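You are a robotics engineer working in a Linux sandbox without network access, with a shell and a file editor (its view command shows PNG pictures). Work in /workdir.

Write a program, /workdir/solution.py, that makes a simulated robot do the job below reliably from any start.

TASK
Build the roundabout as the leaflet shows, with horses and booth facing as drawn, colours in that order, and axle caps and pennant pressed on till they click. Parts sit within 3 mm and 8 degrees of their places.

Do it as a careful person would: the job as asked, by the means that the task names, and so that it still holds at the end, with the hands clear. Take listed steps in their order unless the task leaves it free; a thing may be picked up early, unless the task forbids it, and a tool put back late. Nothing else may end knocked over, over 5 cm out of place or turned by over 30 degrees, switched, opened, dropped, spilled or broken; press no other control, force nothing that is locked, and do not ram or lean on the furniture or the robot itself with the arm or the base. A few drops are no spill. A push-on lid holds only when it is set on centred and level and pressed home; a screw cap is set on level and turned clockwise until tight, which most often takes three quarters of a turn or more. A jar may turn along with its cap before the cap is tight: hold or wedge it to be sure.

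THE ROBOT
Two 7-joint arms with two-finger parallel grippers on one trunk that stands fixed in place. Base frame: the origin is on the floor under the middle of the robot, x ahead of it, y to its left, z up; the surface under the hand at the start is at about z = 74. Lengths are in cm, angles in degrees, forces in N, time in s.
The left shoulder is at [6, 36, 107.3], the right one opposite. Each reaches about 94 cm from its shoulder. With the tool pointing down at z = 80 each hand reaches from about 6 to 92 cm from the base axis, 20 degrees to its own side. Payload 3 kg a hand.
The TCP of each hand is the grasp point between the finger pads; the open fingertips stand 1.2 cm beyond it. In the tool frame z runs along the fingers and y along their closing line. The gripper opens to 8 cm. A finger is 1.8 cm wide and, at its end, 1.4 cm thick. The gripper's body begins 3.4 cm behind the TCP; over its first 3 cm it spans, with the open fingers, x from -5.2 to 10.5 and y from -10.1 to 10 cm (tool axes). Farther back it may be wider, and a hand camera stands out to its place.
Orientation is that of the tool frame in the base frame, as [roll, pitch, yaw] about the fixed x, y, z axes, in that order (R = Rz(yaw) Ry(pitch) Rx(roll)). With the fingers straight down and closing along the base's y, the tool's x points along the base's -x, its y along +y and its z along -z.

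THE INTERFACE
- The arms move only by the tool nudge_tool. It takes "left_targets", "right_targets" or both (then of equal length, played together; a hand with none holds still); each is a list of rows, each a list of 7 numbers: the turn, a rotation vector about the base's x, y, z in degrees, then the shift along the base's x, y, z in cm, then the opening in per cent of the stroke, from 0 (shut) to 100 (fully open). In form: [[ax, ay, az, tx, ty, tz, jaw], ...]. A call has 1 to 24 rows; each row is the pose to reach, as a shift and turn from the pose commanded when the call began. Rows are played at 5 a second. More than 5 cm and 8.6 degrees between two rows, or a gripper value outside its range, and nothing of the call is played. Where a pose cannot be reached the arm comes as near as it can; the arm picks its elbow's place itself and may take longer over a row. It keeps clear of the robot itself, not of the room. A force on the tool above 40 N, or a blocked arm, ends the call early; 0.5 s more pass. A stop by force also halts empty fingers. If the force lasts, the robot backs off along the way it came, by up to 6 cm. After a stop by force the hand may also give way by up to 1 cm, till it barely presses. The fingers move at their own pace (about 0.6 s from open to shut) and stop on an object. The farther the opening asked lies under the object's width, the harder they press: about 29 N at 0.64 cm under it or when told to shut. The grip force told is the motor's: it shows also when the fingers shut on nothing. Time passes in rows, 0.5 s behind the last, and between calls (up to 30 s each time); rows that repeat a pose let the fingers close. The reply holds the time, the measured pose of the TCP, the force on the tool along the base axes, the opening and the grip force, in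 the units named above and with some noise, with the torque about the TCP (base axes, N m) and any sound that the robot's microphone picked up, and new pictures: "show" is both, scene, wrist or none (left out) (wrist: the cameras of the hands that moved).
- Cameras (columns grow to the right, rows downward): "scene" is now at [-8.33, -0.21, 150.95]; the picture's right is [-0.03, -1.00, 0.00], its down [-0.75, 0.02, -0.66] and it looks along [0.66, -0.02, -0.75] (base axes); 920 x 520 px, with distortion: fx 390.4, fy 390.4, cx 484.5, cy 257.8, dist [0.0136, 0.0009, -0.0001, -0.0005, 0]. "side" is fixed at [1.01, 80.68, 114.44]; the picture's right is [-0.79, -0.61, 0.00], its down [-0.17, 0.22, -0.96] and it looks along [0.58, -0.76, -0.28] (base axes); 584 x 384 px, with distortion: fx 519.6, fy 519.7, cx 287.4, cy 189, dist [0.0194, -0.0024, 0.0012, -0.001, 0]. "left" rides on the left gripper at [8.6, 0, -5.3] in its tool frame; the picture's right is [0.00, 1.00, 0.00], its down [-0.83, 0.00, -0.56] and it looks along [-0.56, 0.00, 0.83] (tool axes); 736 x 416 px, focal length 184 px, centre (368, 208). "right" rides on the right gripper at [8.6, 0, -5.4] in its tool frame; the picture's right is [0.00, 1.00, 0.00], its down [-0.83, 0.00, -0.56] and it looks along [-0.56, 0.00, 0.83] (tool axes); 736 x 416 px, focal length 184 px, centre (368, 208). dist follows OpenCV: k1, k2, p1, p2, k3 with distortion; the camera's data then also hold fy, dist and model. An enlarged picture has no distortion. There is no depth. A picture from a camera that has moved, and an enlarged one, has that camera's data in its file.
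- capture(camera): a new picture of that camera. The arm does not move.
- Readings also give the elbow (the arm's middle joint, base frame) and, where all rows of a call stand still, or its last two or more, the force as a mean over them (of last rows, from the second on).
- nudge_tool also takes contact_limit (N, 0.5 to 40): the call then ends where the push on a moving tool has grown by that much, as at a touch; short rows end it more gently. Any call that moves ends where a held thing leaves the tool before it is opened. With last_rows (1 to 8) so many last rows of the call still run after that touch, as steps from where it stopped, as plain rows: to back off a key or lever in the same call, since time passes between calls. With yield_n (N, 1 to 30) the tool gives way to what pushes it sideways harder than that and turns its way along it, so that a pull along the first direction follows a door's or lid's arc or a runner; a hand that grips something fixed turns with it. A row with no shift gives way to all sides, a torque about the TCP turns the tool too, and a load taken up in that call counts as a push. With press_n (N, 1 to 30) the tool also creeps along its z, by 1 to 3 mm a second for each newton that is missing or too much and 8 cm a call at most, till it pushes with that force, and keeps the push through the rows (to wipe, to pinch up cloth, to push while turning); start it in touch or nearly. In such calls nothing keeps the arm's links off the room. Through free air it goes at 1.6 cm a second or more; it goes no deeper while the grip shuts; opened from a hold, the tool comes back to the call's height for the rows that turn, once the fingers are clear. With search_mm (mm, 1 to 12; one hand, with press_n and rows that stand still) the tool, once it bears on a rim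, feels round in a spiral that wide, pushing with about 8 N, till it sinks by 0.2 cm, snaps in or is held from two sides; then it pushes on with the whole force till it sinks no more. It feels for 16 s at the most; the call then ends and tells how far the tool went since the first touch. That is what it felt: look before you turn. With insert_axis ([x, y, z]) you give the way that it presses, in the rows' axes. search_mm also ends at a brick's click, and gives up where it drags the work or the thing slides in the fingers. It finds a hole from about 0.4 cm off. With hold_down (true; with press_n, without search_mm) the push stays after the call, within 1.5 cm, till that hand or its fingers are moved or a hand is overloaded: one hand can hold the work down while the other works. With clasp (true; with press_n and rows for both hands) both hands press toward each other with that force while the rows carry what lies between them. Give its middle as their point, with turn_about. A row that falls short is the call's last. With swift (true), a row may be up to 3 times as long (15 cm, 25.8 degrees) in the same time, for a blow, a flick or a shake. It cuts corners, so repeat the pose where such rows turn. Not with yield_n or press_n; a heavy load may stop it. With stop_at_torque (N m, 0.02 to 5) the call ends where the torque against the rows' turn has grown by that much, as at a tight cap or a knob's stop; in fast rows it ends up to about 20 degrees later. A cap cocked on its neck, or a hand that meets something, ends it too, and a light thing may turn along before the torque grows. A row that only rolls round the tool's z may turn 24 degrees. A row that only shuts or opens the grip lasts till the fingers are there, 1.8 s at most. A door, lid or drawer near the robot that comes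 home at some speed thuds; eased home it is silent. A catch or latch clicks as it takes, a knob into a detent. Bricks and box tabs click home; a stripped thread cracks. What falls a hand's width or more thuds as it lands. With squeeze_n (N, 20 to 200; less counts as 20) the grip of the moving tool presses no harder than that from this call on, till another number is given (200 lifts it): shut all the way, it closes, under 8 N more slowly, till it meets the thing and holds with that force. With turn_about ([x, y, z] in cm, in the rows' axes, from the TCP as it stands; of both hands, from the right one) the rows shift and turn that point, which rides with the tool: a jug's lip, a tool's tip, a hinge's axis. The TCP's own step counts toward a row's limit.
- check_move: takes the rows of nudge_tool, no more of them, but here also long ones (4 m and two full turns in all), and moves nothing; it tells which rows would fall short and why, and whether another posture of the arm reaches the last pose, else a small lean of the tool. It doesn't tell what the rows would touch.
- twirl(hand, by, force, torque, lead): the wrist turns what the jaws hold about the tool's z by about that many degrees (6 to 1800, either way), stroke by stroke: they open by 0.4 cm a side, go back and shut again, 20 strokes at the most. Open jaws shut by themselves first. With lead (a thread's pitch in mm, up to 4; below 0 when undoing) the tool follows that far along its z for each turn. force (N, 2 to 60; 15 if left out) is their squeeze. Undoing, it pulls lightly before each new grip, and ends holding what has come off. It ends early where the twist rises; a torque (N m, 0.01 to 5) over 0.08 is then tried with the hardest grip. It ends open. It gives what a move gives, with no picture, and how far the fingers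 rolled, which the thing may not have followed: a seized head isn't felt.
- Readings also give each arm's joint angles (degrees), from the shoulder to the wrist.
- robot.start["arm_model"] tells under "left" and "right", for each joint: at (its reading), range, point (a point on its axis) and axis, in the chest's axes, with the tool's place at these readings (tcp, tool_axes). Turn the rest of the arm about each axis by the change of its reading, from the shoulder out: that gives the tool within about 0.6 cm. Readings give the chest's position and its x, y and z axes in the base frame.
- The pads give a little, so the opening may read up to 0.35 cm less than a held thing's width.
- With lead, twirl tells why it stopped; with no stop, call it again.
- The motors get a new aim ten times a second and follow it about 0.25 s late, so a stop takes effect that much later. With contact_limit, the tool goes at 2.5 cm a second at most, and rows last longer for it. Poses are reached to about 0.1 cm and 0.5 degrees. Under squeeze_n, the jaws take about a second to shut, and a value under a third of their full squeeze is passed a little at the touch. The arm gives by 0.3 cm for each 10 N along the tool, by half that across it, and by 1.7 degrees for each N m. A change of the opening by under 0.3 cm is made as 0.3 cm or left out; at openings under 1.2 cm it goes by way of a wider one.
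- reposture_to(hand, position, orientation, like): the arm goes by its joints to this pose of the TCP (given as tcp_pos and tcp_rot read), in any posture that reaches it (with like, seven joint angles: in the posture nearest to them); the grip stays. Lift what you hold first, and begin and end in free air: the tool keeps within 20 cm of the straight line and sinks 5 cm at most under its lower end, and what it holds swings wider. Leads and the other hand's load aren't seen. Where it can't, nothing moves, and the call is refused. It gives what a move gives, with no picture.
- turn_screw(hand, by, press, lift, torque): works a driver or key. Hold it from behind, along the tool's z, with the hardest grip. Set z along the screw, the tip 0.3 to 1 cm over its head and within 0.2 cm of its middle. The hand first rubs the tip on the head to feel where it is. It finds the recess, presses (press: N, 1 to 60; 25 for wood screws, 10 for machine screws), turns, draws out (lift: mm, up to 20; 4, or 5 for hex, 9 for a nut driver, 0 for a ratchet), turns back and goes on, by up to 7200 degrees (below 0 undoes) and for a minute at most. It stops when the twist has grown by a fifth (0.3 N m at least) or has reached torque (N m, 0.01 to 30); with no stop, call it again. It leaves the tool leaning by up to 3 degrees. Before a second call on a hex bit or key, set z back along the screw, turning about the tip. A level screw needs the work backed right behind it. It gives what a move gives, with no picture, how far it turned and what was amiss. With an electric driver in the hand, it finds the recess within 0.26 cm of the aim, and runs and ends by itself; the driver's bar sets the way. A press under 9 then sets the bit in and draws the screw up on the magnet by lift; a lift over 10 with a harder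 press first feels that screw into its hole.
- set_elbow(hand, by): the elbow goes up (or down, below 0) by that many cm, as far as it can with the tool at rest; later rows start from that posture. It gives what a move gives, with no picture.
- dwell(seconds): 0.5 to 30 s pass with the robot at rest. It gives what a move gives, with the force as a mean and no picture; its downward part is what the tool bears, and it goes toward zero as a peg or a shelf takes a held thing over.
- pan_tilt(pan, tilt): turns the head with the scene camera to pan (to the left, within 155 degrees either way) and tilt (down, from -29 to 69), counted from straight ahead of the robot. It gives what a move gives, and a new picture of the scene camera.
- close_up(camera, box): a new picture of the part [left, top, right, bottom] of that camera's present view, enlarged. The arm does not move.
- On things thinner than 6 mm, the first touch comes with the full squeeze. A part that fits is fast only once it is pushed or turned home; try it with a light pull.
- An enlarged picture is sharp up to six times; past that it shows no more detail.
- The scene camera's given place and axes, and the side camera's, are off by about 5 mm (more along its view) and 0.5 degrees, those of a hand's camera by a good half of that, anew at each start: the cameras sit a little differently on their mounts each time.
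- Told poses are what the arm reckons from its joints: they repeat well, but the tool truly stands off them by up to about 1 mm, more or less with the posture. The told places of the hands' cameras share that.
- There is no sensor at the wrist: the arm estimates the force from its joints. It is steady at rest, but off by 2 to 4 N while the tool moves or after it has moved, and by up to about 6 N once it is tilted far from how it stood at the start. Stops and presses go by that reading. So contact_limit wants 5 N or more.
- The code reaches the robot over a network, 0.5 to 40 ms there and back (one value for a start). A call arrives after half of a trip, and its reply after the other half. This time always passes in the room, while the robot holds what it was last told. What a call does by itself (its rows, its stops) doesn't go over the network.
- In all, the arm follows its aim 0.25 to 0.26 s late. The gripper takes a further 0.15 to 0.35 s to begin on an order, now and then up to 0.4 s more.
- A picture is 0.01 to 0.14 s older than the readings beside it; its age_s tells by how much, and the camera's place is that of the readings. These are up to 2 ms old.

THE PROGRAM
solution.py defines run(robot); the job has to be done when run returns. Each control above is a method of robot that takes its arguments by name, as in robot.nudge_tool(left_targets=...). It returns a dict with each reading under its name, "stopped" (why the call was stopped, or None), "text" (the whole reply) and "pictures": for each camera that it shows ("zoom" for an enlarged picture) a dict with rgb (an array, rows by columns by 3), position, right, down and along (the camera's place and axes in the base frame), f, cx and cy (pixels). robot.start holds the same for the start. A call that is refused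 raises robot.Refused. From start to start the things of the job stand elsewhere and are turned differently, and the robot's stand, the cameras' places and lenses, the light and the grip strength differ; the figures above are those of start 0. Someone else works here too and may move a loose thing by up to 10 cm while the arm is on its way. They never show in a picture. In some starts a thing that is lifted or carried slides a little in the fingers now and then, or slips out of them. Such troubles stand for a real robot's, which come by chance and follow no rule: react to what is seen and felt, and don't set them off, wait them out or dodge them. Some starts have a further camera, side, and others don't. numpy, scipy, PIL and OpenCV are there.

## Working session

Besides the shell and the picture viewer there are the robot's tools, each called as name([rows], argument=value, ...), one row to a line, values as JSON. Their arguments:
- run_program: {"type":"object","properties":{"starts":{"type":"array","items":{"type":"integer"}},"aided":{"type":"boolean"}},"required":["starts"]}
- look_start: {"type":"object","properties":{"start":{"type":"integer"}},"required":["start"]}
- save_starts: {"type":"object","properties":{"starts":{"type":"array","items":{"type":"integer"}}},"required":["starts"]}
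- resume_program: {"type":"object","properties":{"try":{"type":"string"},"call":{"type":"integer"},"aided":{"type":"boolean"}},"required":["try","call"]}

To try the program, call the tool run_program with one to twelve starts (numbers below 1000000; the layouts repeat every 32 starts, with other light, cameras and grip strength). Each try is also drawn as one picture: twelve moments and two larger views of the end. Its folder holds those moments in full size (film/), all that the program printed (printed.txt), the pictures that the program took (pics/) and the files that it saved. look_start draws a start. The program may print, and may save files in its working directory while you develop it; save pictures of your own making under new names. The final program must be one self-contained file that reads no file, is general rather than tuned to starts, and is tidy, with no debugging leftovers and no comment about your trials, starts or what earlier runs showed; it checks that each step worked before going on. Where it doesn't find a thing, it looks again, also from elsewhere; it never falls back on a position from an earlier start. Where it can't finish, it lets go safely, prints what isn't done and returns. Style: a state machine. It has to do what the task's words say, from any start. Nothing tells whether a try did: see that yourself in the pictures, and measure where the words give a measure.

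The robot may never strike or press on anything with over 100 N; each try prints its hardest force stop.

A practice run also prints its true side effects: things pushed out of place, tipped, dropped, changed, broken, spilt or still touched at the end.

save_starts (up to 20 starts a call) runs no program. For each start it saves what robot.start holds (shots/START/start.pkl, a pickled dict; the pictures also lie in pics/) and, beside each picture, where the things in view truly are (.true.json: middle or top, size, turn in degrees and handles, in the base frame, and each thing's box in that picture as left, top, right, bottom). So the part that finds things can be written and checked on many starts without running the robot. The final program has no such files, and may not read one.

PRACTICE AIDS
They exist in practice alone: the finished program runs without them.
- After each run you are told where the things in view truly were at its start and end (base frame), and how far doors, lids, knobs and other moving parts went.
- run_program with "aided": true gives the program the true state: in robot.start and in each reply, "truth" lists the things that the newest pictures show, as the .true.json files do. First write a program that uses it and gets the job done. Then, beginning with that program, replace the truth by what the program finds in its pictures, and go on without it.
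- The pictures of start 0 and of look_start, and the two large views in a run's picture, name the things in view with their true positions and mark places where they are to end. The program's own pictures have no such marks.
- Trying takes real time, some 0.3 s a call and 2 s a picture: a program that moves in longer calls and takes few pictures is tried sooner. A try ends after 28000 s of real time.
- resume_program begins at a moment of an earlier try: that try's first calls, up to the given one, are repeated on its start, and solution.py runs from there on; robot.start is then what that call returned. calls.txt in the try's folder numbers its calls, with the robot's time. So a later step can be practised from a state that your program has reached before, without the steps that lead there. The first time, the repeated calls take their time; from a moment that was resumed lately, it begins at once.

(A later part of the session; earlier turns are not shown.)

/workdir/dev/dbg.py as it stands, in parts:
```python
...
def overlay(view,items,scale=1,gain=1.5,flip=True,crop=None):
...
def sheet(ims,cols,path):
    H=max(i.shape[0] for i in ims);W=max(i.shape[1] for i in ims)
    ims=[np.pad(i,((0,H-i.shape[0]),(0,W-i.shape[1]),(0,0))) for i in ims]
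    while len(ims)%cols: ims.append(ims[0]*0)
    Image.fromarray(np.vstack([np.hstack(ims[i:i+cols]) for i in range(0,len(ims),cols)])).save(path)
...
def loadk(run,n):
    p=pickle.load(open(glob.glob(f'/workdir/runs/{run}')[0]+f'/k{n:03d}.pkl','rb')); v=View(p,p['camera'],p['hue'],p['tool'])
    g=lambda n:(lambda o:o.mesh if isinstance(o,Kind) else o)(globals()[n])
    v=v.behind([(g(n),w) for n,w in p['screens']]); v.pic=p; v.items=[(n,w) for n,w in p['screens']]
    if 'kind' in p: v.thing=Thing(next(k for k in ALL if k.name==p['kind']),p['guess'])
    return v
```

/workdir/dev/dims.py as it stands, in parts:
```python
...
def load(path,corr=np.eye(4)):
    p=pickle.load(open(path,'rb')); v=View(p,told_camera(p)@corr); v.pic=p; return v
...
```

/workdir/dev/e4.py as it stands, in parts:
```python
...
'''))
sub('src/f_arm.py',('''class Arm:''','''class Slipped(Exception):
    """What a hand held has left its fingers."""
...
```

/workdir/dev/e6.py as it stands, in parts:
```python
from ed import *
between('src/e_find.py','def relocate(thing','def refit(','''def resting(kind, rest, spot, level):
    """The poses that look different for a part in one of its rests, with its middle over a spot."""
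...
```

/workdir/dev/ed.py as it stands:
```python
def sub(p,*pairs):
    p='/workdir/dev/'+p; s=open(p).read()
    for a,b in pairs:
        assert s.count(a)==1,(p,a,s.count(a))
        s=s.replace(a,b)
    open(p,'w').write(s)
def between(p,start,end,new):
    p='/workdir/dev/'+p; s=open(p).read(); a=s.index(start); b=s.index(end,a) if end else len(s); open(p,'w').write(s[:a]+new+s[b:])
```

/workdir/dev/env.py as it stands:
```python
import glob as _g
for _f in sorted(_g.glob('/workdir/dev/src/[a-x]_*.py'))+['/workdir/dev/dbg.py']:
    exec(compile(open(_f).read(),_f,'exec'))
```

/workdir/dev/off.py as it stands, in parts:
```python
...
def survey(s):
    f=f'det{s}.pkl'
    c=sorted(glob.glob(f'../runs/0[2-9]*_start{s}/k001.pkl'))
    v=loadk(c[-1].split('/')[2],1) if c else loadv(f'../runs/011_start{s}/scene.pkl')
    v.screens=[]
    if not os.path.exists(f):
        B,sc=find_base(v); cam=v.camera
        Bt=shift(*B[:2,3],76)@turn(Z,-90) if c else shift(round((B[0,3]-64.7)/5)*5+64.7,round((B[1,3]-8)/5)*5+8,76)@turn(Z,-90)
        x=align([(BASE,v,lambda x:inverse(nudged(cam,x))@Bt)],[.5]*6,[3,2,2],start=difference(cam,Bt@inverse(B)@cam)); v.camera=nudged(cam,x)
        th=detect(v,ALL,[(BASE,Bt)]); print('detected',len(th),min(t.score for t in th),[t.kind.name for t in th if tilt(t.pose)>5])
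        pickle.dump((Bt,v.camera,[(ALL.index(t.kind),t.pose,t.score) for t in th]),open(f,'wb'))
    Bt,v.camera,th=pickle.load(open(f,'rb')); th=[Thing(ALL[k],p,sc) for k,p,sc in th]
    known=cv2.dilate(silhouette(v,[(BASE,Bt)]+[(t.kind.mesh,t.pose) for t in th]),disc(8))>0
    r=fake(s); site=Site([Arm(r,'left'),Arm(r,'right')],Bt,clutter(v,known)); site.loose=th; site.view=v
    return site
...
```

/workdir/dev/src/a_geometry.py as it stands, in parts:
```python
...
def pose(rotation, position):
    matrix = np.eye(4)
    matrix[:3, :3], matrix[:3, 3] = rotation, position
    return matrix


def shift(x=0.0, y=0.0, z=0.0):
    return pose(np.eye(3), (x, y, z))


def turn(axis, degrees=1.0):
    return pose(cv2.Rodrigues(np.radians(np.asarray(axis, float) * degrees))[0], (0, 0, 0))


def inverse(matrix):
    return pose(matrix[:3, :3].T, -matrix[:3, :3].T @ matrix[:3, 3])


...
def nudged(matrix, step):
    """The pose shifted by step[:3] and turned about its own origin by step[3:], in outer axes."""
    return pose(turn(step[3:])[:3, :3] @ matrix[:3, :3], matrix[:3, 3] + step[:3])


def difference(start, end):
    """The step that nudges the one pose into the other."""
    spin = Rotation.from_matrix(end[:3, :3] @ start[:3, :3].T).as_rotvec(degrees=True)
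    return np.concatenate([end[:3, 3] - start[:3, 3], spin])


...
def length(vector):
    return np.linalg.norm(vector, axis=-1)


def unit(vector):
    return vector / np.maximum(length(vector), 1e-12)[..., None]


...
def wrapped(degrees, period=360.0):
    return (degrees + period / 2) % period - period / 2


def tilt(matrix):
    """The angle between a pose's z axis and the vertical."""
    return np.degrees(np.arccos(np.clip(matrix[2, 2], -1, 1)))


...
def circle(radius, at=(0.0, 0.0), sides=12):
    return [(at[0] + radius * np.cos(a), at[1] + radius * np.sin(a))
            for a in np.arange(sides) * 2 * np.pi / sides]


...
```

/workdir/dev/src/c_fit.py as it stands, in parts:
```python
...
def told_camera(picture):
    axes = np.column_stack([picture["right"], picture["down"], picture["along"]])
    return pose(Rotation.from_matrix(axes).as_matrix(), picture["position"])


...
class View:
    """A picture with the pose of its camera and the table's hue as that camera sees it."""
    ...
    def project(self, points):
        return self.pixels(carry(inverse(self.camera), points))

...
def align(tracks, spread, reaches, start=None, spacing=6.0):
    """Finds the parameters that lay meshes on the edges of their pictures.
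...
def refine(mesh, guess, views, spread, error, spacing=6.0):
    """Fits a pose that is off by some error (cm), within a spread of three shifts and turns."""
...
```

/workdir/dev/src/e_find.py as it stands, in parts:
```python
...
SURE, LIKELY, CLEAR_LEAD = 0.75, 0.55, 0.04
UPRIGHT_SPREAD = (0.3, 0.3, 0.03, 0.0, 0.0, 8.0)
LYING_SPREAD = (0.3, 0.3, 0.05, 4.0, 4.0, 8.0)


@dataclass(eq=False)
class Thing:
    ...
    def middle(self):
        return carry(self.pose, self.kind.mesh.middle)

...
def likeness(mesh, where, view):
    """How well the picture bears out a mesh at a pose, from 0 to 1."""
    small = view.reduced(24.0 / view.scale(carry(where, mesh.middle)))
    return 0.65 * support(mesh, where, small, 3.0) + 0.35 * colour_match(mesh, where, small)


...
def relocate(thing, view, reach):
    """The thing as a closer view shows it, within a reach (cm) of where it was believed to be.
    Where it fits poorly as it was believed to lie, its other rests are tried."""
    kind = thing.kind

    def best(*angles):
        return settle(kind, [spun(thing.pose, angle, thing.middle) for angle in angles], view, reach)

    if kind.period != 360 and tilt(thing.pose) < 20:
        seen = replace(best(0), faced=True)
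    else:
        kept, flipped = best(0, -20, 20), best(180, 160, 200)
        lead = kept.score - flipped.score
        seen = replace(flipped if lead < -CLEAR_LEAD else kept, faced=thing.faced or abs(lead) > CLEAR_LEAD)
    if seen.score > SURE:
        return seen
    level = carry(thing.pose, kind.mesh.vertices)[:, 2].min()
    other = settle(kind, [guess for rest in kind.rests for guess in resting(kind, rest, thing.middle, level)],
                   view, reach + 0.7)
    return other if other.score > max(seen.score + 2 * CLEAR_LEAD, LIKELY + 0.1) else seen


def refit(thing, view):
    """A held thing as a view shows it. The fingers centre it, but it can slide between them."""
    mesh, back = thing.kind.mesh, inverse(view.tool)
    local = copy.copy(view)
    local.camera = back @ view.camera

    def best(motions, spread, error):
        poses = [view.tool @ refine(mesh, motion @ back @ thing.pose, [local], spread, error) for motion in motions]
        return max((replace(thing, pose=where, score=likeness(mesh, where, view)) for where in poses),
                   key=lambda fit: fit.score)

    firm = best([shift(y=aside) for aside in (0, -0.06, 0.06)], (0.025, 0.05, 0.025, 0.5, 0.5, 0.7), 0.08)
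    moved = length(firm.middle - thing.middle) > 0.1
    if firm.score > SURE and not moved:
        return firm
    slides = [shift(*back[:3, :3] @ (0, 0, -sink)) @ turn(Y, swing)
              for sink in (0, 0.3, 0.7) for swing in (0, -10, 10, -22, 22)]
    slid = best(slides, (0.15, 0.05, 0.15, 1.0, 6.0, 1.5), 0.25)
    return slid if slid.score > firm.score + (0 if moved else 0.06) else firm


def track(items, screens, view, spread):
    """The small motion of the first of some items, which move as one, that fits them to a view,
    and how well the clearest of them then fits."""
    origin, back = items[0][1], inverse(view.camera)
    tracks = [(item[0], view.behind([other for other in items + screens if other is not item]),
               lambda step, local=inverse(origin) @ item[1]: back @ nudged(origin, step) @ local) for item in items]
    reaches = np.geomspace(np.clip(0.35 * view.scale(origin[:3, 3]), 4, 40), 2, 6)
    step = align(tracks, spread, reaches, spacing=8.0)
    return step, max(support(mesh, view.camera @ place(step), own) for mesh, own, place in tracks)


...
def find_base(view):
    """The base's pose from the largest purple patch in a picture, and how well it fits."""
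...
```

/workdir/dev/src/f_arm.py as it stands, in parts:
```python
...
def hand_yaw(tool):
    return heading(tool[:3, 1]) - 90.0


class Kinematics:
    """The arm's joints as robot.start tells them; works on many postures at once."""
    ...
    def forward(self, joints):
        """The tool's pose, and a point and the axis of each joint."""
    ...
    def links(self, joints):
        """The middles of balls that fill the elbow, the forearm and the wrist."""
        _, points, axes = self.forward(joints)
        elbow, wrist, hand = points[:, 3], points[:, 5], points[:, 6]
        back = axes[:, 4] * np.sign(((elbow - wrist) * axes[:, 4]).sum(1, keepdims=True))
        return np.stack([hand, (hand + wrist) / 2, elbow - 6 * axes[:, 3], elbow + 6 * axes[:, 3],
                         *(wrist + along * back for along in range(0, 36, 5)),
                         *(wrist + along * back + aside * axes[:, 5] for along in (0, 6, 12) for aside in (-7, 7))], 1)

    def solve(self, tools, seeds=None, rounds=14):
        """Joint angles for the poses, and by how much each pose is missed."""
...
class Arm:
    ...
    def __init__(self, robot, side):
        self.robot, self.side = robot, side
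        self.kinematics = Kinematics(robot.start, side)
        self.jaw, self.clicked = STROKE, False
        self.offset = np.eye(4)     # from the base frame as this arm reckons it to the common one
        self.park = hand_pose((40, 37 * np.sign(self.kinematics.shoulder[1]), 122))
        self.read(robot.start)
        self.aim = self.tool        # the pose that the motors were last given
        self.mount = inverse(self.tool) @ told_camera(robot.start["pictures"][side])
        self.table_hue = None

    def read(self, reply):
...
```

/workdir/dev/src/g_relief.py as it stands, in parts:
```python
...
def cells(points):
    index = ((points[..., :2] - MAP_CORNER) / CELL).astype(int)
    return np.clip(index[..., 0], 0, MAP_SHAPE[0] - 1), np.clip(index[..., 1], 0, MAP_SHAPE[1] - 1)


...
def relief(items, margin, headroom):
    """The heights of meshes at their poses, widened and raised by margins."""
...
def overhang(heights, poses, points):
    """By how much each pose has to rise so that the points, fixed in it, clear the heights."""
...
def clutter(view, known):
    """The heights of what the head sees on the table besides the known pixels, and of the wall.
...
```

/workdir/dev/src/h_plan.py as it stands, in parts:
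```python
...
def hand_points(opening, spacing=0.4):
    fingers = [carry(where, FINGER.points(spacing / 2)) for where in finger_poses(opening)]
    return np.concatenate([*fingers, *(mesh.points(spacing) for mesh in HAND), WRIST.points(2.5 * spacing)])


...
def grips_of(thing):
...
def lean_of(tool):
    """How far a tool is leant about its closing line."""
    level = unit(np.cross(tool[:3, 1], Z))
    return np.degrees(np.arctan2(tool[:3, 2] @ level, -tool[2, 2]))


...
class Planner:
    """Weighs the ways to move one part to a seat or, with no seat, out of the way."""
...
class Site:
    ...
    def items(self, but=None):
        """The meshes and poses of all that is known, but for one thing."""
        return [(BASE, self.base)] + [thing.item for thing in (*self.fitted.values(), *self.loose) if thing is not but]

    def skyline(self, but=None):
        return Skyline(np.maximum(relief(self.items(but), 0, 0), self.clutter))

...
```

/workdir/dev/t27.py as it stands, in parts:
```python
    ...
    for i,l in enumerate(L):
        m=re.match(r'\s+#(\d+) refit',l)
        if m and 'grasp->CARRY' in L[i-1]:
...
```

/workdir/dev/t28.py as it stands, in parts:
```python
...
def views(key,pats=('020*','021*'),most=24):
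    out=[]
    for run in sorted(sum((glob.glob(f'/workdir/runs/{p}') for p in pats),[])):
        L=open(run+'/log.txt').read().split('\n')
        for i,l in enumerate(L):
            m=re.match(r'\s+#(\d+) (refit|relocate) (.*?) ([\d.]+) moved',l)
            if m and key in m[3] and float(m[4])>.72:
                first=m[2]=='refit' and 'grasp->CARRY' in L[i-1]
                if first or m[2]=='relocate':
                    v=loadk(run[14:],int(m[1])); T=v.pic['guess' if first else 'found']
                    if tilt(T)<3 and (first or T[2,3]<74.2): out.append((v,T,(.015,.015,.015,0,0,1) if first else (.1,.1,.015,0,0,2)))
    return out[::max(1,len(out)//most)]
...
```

View /workdir/dev/s1.png

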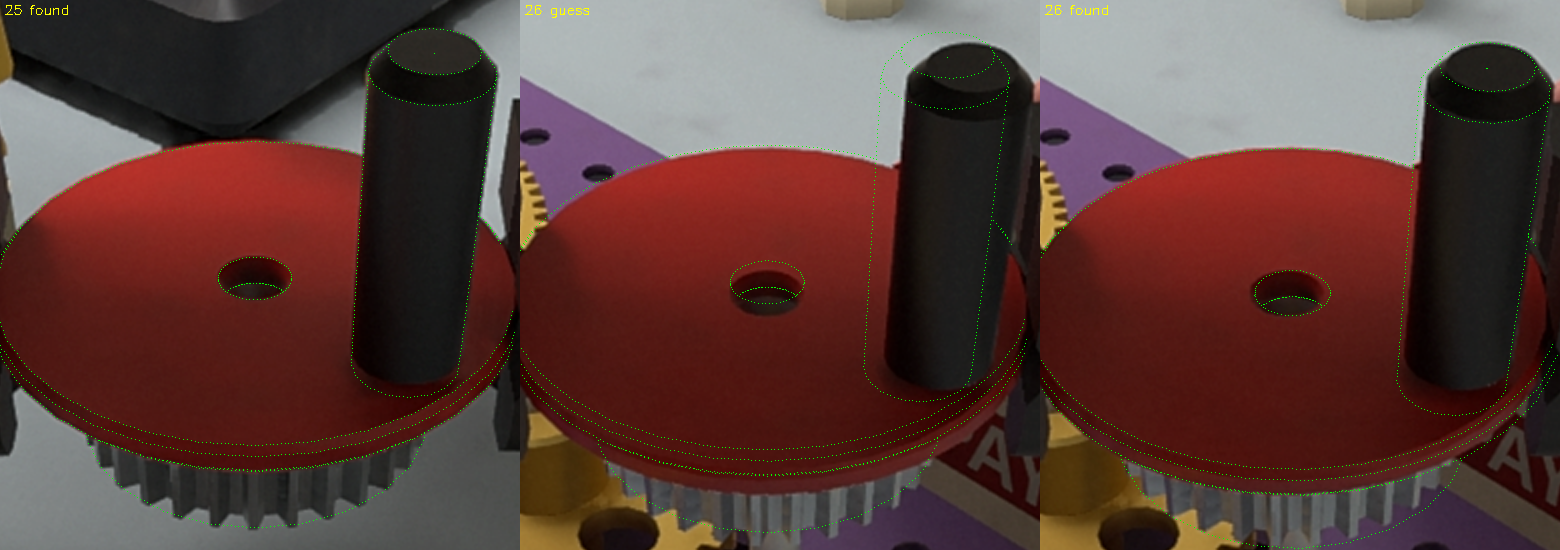

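```bash
cd /workdir/dev && cat > t39.py <<'E'
from env import *
ims=[]
v=loadk('022_start1',26); p=v.pic; mesh=v.thing.kind.mesh
back=inverse(v.tool); local=copy.copy(v); local.camera=back@v.camera
rng=np.random.default_rng(0); out=[]
g=back@p['guess']
for i in range(40):
    s=nudged(g,rng.normal(size=6)*(.2,.02,.2,2,6,4))
    for e in(.25,.08): s=refine(mesh,s,[local],(.3,.05,.3,3,8,6),e)
    out.append((likeness(mesh,v.tool@s,v),s))
out.sort(key=lambda o:-o[0])
for sc,s in out[:12]: print(round(sc,3),difference(g,s))
print(difference(g,back@p['found']))
ims=[overlay(v,[(mesh,v.tool@out[0][1])],2,1.3,crop=400)]
sheet(ims,1,'s1.png')
E
python t39.py
```

```text
0.805 [-0.007  0.008  0.067 -0.128 -1.966 -9.393]
0.804 [-0.006  0.009  0.067 -0.149 -1.965 -9.417]
0.804 [-0.006  0.009  0.067 -0.144 -1.964 -9.407]
0.804 [-0.007  0.009  0.067 -0.143 -1.969 -9.432]
0.804 [-0.007  0.009  0.068 -0.14  -1.968 -9.435]
0.804 [-0.006  0.009  0.067 -0.142 -1.962 -9.403]
0.803 [-0.006  0.009  0.067 -0.146 -1.96  -9.401]
0.723 [-0.034  0.019  0.113 -0.22  -3.781 -9.161]
0.72 [-0.004  0.016  0.094 -0.212 -3.604 -8.778]
0.719 [ 0.     0.016  0.091 -0.234 -3.583 -8.675]
0.719 [ 0.002  0.015  0.09  -0.225 -3.582 -8.645]
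0.719 [ 0.001  0.015  0.091 -0.275 -3.582 -8.454]
[ 0.214 -0.03  -0.07  -0.298 -0.958 -2.142]
```

View /workdir/dev/s1.png

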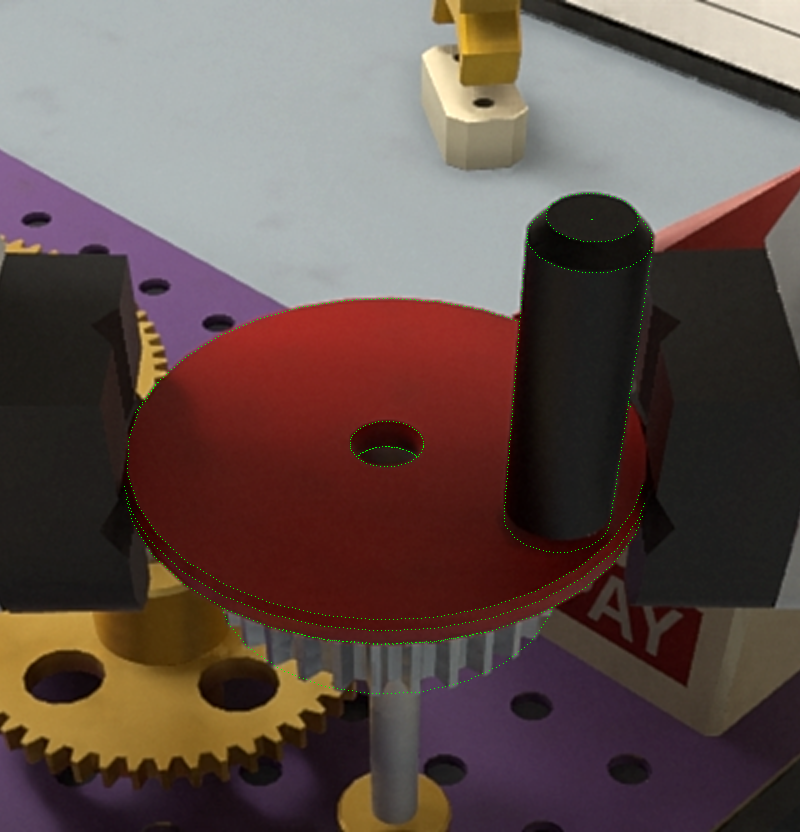

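```bash
cd /workdir/dev && ls ../runs | tr '\n' ' ' | cut -c1-1500; echo; ls det*.pkl | wc -l; cat > t40.py <<'E'
from env import *
ims=[]
for s in (3,7,12,20):
    st=pickle.load(open(f'../shots/{s}/start.pkl','rb'))
    for cam in ('scene','side'):
        if cam not in st['pictures']: continue
        p=st['pictures'][cam]; v=View(p,told_camera(p)); im=p['rgb'].copy()
        for side in('left','right'):
            K=Kinematics(st,side); j=np.array([st[side+'_joint angles']]); T,P,A=K.forward(j)
            w=P[0,5]
            for c,q in(((255,0,0),w+7*A[0,5]),((0,0,255),w-7*A[0,5]),((0,255,0),w),((0,255,0),P[0,6])):
                cv2.circle(im,tuple(v.project(q).astype(int).tolist()),3,c,-1)
        if cam=='scene': ims.append(im)
sheet(ims,2,'s1.png')
E
python t40.py
```

```text
003_start0 004_start0 005_start0 006_start0 007_start0 008_start0 009_start0 009_start1 009_start18 009_start2 010_start0 011_start20 011_start3 011_start4 011_start5 011_start6 011_start7 012_start0 013_start3 014_start3 015_start3 016_start3 017_start3 018_start3 019_start3 020_start3 021_start0 021_start1 021_start2 021_start4 022_start0 022_start1 022_start10 022_start2 022_start4 022_start6 023_start0 

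9
```

View /workdir/dev/s1.png

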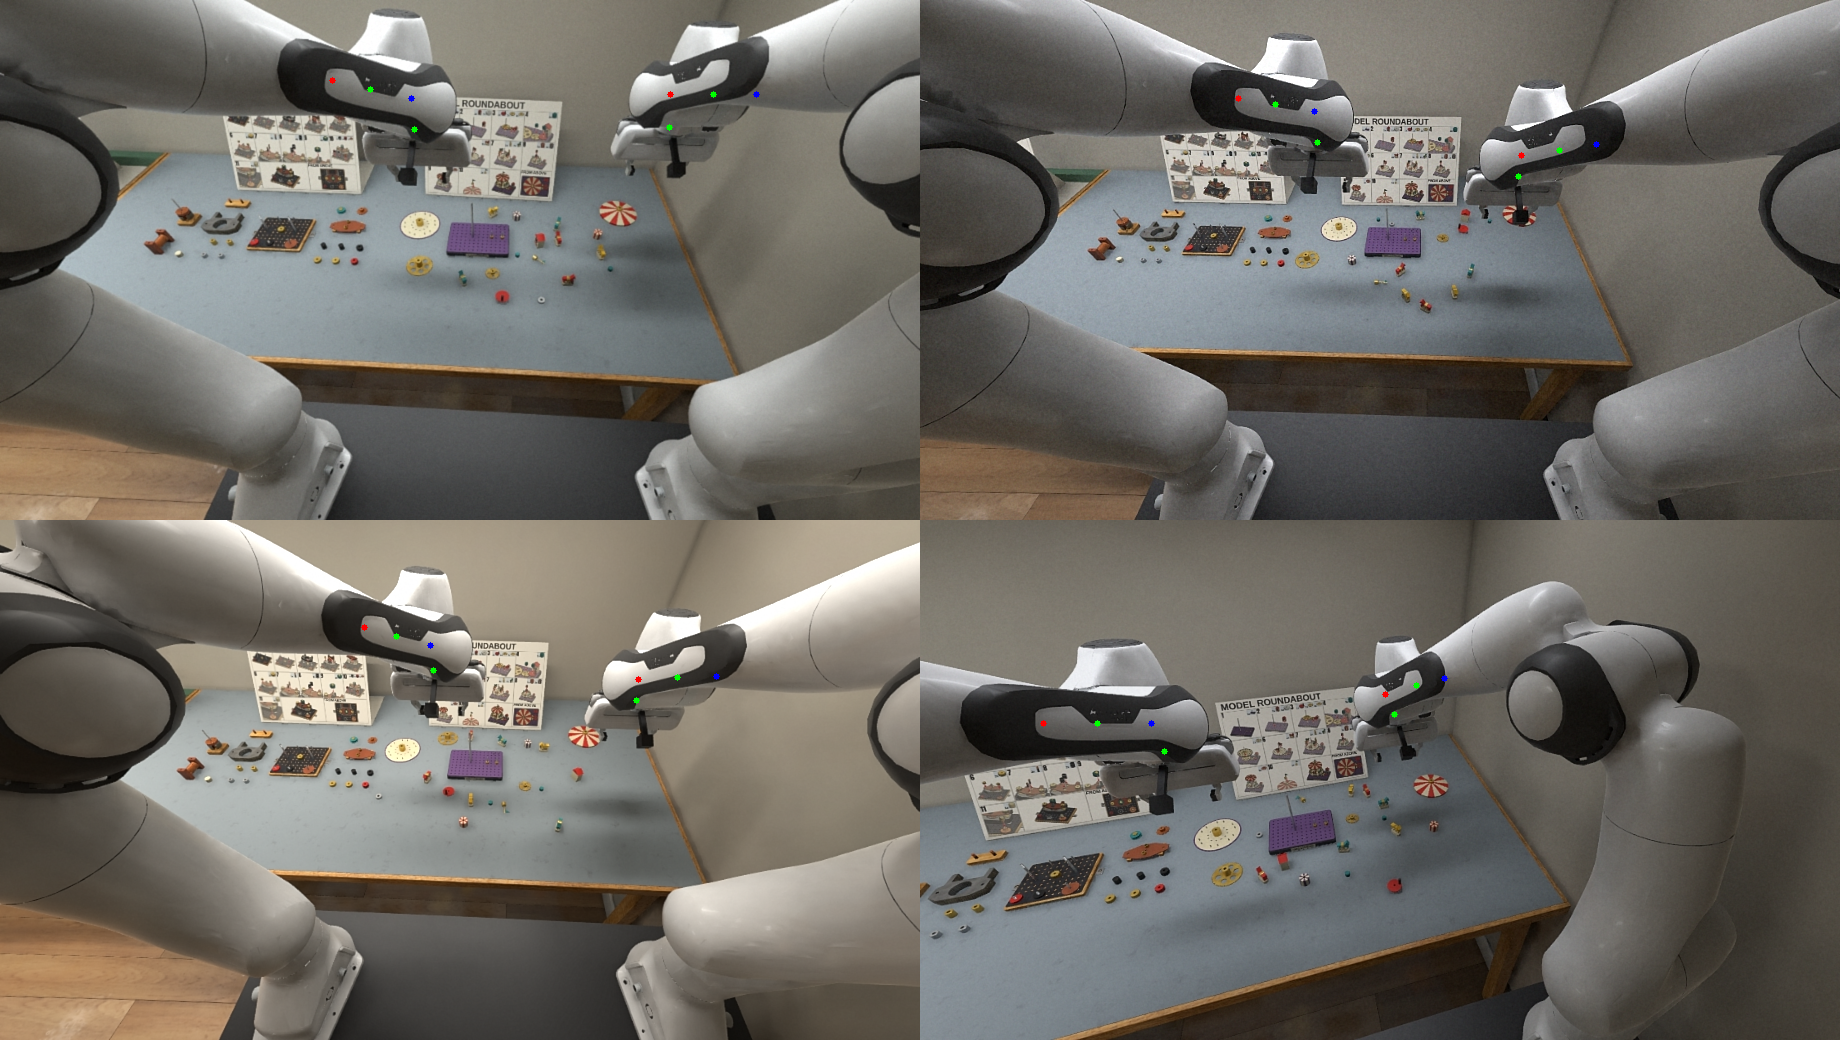

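```bash
cd /workdir/dev && python - <<'E'
from ed import *
sub('off.py',("""    v.screens=[]
    if not os.path.exists(f):
        B,sc=find_base(v); cam=v.camera
        Bt=shift(*B[:2,3],76)@turn(Z,-90) if c else shift(round((B[0,3]-64.7)/5)*5+64.7,round((B[1,3]-8)/5)*5+8,76)@turn(Z,-90)
        x=align([(BASE,v,lambda x:inverse(nudged(cam,x))@Bt)],[.5]*6,[3,2,2],start=difference(cam,Bt@inverse(B)@cam)); v.camera=nudged(cam,x)
""","""    v.screens=[]
    if not os.path.exists(f):
        if c: Bt=v.items[0][1]
        else:
            B,sc=find_base(v); cam=v.camera
            Bt=shift(round((B[0,3]-64.7)/5)*5+64.7,round((B[1,3]-8)/5)*5+8,76)@turn(Z,-90)
            x=align([(BASE,v,lambda x:inverse(nudged(cam,x))@Bt)],[.5]*6,[3,2,2],start=difference(cam,Bt@inverse(B)@cam)); v.camera=nudged(cam,x)
"""))
sub('src/f_arm.py',("""elbow - 6 * axes[:, 3], elbow + 6 * axes[:, 3],
                         *(wrist + along * back for along in range(0, 36, 5)),
                         *(wrist + along * back + aside * axes[:, 5] for along in (0, 6, 12) for aside in (-7, 7))], 1)""",
"""elbow - 4.5 * axes[:, 3], elbow + 4.5 * axes[:, 3],
                         *(wrist + along * back for along in range(0, 36, 5)),
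                         *(wrist + along * back + 6.5 * self.sense * axes[:, 5] for along in (0, 6, 12))], 1)"""),
('"""The middles of balls that fill the elbow, the forearm and the wrist."""','"""The middles of balls that fill the wrist, the elbow and the forearm with its inward bulge."""'),
("(40, 37 * np.sign","(40, 33 * np.sign"))
E
rm det*.pkl
cat > t38.py <<'E'
from off import *
site=survey(10); t=next(t for t in site.loose if t.kind is IDLER); print(t.middle,site.base[:3,3],[(o.kind.name,o.middle[:2].round(1)) for o in site.loose if length(o.middle-t.middle)<14])
P=Planner(site,t,None); g=grips_of(t); tools=t.pose@g.tools
h=np.maximum(P.tight,relief([t.item],.12,.06))
for w in (1.3,3.64):
  tl=tools[g.widths==w]
  ov=overhang(h,tl,hand_points(w+.7))
  for arm in site.arms:
    K=arm.kinematics; j,m=K.solve(tl); room=np.minimum(j-K.limits[:,0],K.limits[:,1]-j); room[:,3]=np.minimum(room[:,3],j[:,3]-27)
    L=K.links(j); r,c=cells(L); cl=(L[...,2]-P.skyline.arm[r//10,c//10])
    mast=np.array([site.base[:3,3]+(0,0,z) for z in np.arange(0,13.1,.5)]); d=length(L[:,:,None]-mast).min(2)
    seen=set()
    for k in np.argsort(ov):
        key=(round(wrapped(hand_yaw(tl[k]))),round(lean_of(tl[k])))
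        if m[k]<.3 and key not in seen and (w<2 or ov[k]<.3): seen.add(key); print(w,arm.side,key,f'room {room[k].min():.0f}@{room[k].argmin()} over {ov[k]:.2f} link {cl[k].min():.1f}@{cl[k].argmin()} mast {d[k].min():.1f}@{d[k].argmin()}',j[k].round())
print((site.clutter[780:900:10,760:960:20]-74).round().astype(int))
E
python t38.py
```

```text
detected 18 0.6994366450324342 ['pennant']
[87.32   5.385 74.55 ] [74.689  8.01  76.   ] [('teal horse', array([86.7, -1.2])), ('axle cap', array([91., 17.])), ('idler gear', array([87.3,  5.4]))]
1.3 left (142, -38) room -1@6 over -0.11 link -8.8@1 mast 3.6@1 [  12.   80.   17.   50.    2.   16. -210.]
1.3 left (127, -38) room -25@6 over -0.10 link -6.8@1 mast 5.1@12 [   9.   83.   22.   43.   10.   27. -234.]
1.3 left (157, -29) room 14@3 over -0.06 link -8.0@1 mast 2.8@1 [  18.   82.    6.   41.   -7.   28. -180.]
1.3 left (-173, -29) room -0@3 over -0.05 link -7.5@1 mast 2.0@1 [  24.   89.   -4.   27.  -16.   40. -138.]
1.3 left (142, -29) room 5@6 over -0.05 link -7.1@1 mast 3.9@1 [  15.   84.   12.   37.   -0.   32. -204.]
1.3 left (172, -29) room 12@3 over -0.05 link -7.9@1 mast 2.0@1 [  21.   83.    1.   39.  -14.   31. -157.]
1.3 left (-158, -38) room -1@3 over 0.10 link -8.1@1 mast 2.9@1 [  28.   90.  -14.   26.  -24.   42. -112.]
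1.3 left (-158, -46) room 10@3 over 1.07 link -8.7@1 mast 3.1@1 [ 30.  85. -16.  37. -37.  35. -99.]
1.3 left (142, -46) room -9@6 over 1.07 link -10.7@1 mast 3.6@1 [   7.   81.   25.   55.    2.    5. -218.]
1.3 left (-53, 31) room -0@3 over 1.30 link -5.7@1 mast 5.1@12 [ 14.  90.  17.  27.   5.  40. -46.]
1.3 left (-23, 31) room 18@3 over 1.31 link -8.4@1 mast 2.6@1 [18. 80.  6. 45. -7. 24. -0.]
1.3 left (-38, 31) room 15@3 over 1.31 link -7.5@1 mast 3.8@1 [ 14.  82.  13.  42.   0.  28. -25.]
1.3 left (-173, -38) room 18@3 over 1.57 link -9.0@1 mast 0.9@1 [  26.   81.  -10.   45.  -25.   25. -125.]
1.3 left (-53, 37) room 15@3 over 2.37 link -6.6@1 mast 5.1@12 [ 10.  84.  21.  42.   9.  28. -53.]
1.3 left (-38, 37) room 19@1 over 2.37 link -8.6@1 mast 3.6@1 [ 12.  80.  16.  49.   2.  17. -29.]
1.3 left (7, 31) room 5@3 over 3.01 link -7.8@1 mast 1.9@1 [ 24.  86.  -4.  32. -20.  36.  45.]
1.3 left (-23, 37) room 20@1 over 3.13 link -9.6@1 mast 2.5@1 [17. 79.  5. 51. -7. 13.  0.]
1.3 left (157, -38) room 20@1 over 4.09 link -9.8@1 mast 2.5@1 [  17.   79.    5.   52.   -7.   12. -180.]
1.3 left (7, 37) room 17@3 over 4.32 link -8.8@1 mast 1.0@1 [ 26.  81.  -9.  44. -25.  26.  54.]
1.3 left (172, -38) room 20@1 over 4.38 link -9.7@1 mast 1.4@1 [  23.   79.   -6.   51.  -16.   15. -149.]
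1.3 left (-173, -46) room 19@1 over 5.18 link -10.1@1 mast 0.2@1 [  31.   80.  -21.   50.  -30.   16. -111.]
1.3 left (157, -46) room 20@1 over 6.56 link -11.8@1 mast 3.0@1 [  17.   79.    5.   55.   -7.   -1. -179.]
1.3 left (172, -46) room 19@1 over 7.48 link -11.1@1 mast 2.1@1 [  28.   80.  -16.   55.  -16.    3. -140.]
1.3 left (127, -46) room -36@6 over 8.81 link -8.5@1 mast 5.3@1 [   4.   83.   31.   50.   14.   18. -245.]
1.3 left (112, -46) room -1@3 over 9.63 link -0.5@12 mast 6.6@12 [  8.  92.  29.  26.  19.  41. 102.]
1.3 left (-8, 31) room 16@3 over 13.40 link -8.2@1 mast 1.8@1 [ 21.  81.  -0.  43. -14.  26.  25.]
1.3 left (-8, 37) room 20@1 over 14.66 link -9.5@1 mast 1.4@1 [ 23.  79.  -5.  50. -16.  16.  30.]
[[0 0 0 0 0 0 0 0 0 0]
 [0 0 0 0 0 0 0 0 0 0]
 [0 0 0 0 0 0 0 0 0 0]
 [0 0 0 0 0 0 0 0 0 0]
 [0 0 0 0 0 0 0 0 0 0]
 [0 0 0 0 0 0 0 0 0 0]
 [0 0 0 0 0 0 0 0 0 0]
 [2 2 2 2 2 2 2 2 2 2]
 [4 4 4 4 4 4 4 4 4 4]
 [6 6 6 6 6 6 6 6 6 6]
 [8 8 8 8 8 8 8 8 8 8]
 [9 9 9 9 9 9 9 9 9 9]]
```

```bash
cd /workdir/dev && python - <<'E'
from ed import *
between('src/e_find.py','def refit(thing, view):','def track(items','''def refit(thing, view):
    """A held thing as a view shows it. The fingers centre it, but it can slide and turn between them."""
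    mesh, back = thing.kind.mesh, inverse(view.tool)
    local = copy.copy(view)
    local.camera = back @ view.camera

    def best(guesses, spread, error):
        poses = [view.tool @ refine(mesh, guess, [local], spread, error) for guess in guesses]
        return max((replace(thing, pose=where, score=likeness(mesh, where, view)) for where in poses),
                   key=lambda fit: fit.score)

    def variants(fit, slides, swings, spins):
        held = back @ fit.pose
        return ([shift(*slide) @ turn(Y, swing) @ held for slide in slides for swing in swings]
                + [held @ turn(Z, spin) for spin in spins])

    firm = best(variants(thing, np.outer((0, -0.06, 0.06), Y), [0], []), FIRM_SPREAD, 0.08)
    moved = length(firm.middle - thing.middle) > 0.1
    if firm.score > max(SURE, thing.score - CLEAR_LEAD) and not moved:
        return firm
    slid = best(variants(thing, np.outer((0, 0.3, 0.7), back[:3, :3] @ -Z), (0, -10, 10, -22, 22), (-20, -10, 10, 20)),
                SLID_SPREAD, 0.25)
    slid = best(variants(slid, np.outer((0, -0.25, 0.25), unit(local.camera[:3, 3])), (0, -4, 4), (-8, 8)),
                SLID_SPREAD, 0.1)
    return slid if slid.score > firm.score + (0 if moved else CLEAR_LEAD) else firm


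''')
sub('src/e_find.py',("LYING_SPREAD = (0.3, 0.3, 0.05, 4.0, 4.0, 8.0)\n","LYING_SPREAD = (0.3, 0.3, 0.05, 4.0, 4.0, 8.0)\nFIRM_SPREAD = (0.025, 0.05, 0.025, 0.5, 0.5, 0.7)\nSLID_SPREAD = (0.15, 0.05, 0.15, 1.0, 6.0, 4.0)\n"),
("if kind.period != 360 and tilt(thing.pose) < 20:","if kind.period != 360 and tilt(thing.pose) % 160 < 20:"))
E
cat env.py; cat > t41.py <<'E'
from env import *
import re
rng=np.random.default_rng(int(sys.argv[1])); res=collections.defaultdict(list); t0=time.time(); n=0
for run in sys.argv[2:]:
    L=open(f'/workdir/runs/{run}/log.txt').read().split('\n')
    for i,l in enumerate(L):
        m=re.match(r'\s+#(\d+) refit',l)
        if m and ('grasp->CARRY' in L[i-1] or 'grasp->CARRY' in L[i-2]):
            v=loadk(run,int(m[1])); t=v.thing; F=v.pic['found']; t.pose=F; t.score=likeness(t.kind.mesh,F,v)
            if tilt(F)>10 or (run,int(m[1]))==('022_start1',26): continue
            same=refit(replace(t,score=1.0),v); d0=difference(F,same.pose)
            rnd=t.kind.pinches[0].closing is None
            P=v.tool[:3,3]
            G=shift(*rng.normal()*.1*v.tool[:3,0]+(0,0,abs(rng.normal())*.25))@shift(*P)@turn(v.tool[:3,1],rng.normal()*5)@shift(*-P)@F@turn(Z,rng.normal()*8*rnd)
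            r=refit(replace(t,pose=G),v); d=difference(F,r.pose); n+=2
            res[t.kind.name.split()[-1] if 'gear' not in t.kind.name else t.kind.name].append((length(d0[:2]),length(d[:2]),length(d[3:5]),abs(d[5])*bool(t.kind.period),r.score-t.score))
for k,a in res.items():
    a=np.array(a); print(f'{k:11s} n{len(a)} still {a[:,0].max():.2f} slid xy',np.sort(a[:,1])[::-1][:5].round(2),'med',np.median(a[:,1]).round(2),'tilt',a[:,2].max().round(1),'yaw',a[:,3].max().round(1),'ds',a[:,4].min().round(2),a[:,4].max().round(2))
print((time.time()-t0)/n)
E
(python t41.py 0 022_start0 022_start6 > o1.txt &  python t41.py 1 022_start1 022_start2 > o2.txt; wait); cat o1.txt o2.txt
```

```text
import glob as _g
for _f in sorted(_g.glob('/workdir/dev/src/[a-x]_*.py'))+['/workdir/dev/dbg.py']:
    exec(compile(open(_f).read(),_f,'exec'))
booth       n6 still 0.23 slid xy [0.23 0.21 0.17 0.03 0.01] med 0.1 tilt 1.2 yaw 0.5 ds -0.05 0.06
collar      n4 still 0.13 slid xy [0.11 0.08 0.07 0.07] med 0.07 tilt 7.9 yaw 0.0 ds -0.04 0.05
large gear  n6 still 0.01 slid xy [0.01 0.01 0.01 0.01 0.  ] med 0.01 tilt 0.2 yaw 0.1 ds -0.0 0.01
idler gear  n4 still 0.01 slid xy [0.05 0.03 0.03 0.03] med 0.03 tilt 2.7 yaw 1.3 ds -0.0 0.01
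wheel       n4 still 0.01 slid xy [0.07 0.02 0.01 0.01] med 0.01 tilt 0.5 yaw 0.4 ds -0.0 0.01
cap         n7 still 0.00 slid xy [0.11 0.05 0.04 0.04 0.02] med 0.04 tilt 0.7 yaw 0.0 ds -0.01 0.02
deck        n2 still 0.00 slid xy [0.01 0.01] med 0.01 tilt 0.2 yaw 3.7 ds -0.07 -0.03
horse       n10 still 0.01 slid xy [0.38 0.14 0.09 0.05 0.05] med 0.04 tilt 6.3 yaw 1.1 ds 0.0 0.04
drum        n4 still 0.01 slid xy [0.07 0.05 0.02 0.02] med 0.03 tilt 0.4 yaw 0.2 ds 0.01 0.02
canopy      n2 still 0.00 slid xy [0.01 0.01] med 0.01 tilt 0.1 yaw 0.1 ds 0.01 0.01
pennant     n4 still 0.00 slid xy [0.16 0.08 0.08 0.03] med 0.08 tilt 1.4 yaw 7.8 ds 0.01 0.04
3.409676475344964
booth       n4 still 0.01 slid xy [0.05 0.04 0.02 0.01] med 0.03 tilt 0.6 yaw 0.5 ds -0.01 0.02
collar      n3 still 0.13 slid xy [0.31 0.07 0.01] med 0.07 tilt 17.2 yaw 0.0 ds -0.0 0.04
large gear  n4 still 0.00 slid xy [0.01 0.   0.   0.  ] med 0.0 tilt 0.4 yaw 0.4 ds -0.0 0.01
idler gear  n4 still 0.01 slid xy [0.14 0.05 0.04 0.03] med 0.05 tilt 1.7 yaw 3.3 ds 0.0 0.04
wheel       n3 still 0.01 slid xy [0.08 0.04 0.02] med 0.04 tilt 0.4 yaw 1.1 ds 0.0 0.0
cap         n8 still 0.00 slid xy [0.13 0.03 0.02 0.01 0.01] med 0.01 tilt 0.8 yaw 0.0 ds -0.01 0.02
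deck        n5 still 0.01 slid xy [0.02 0.01 0.01 0.01 0.  ] med 0.01 tilt 0.2 yaw 3.8 ds -0.07 0.01
horse       n28 still 0.12 slid xy [0.35 0.35 0.31 0.3  0.19] med 0.04 tilt 6.6 yaw 0.6 ds -0.02 0.03
drum        n8 still 0.01 slid xy [0.07 0.05 0.03 0.02 0.02] med 0.02 tilt 1.8 yaw 0.2 ds -0.04 0.02
canopy      n3 still 0.02 slid xy [0.03 0.01 0.  ] med 0.01 tilt 0.2 yaw 3.3 ds -0.19 0.01
pennant     n4 still 0.01 slid xy [0.07 0.06 0.03 0.02] med 0.05 tilt 2.8 yaw 13.3 ds 0.01 0.02
2.8099839477925688
```

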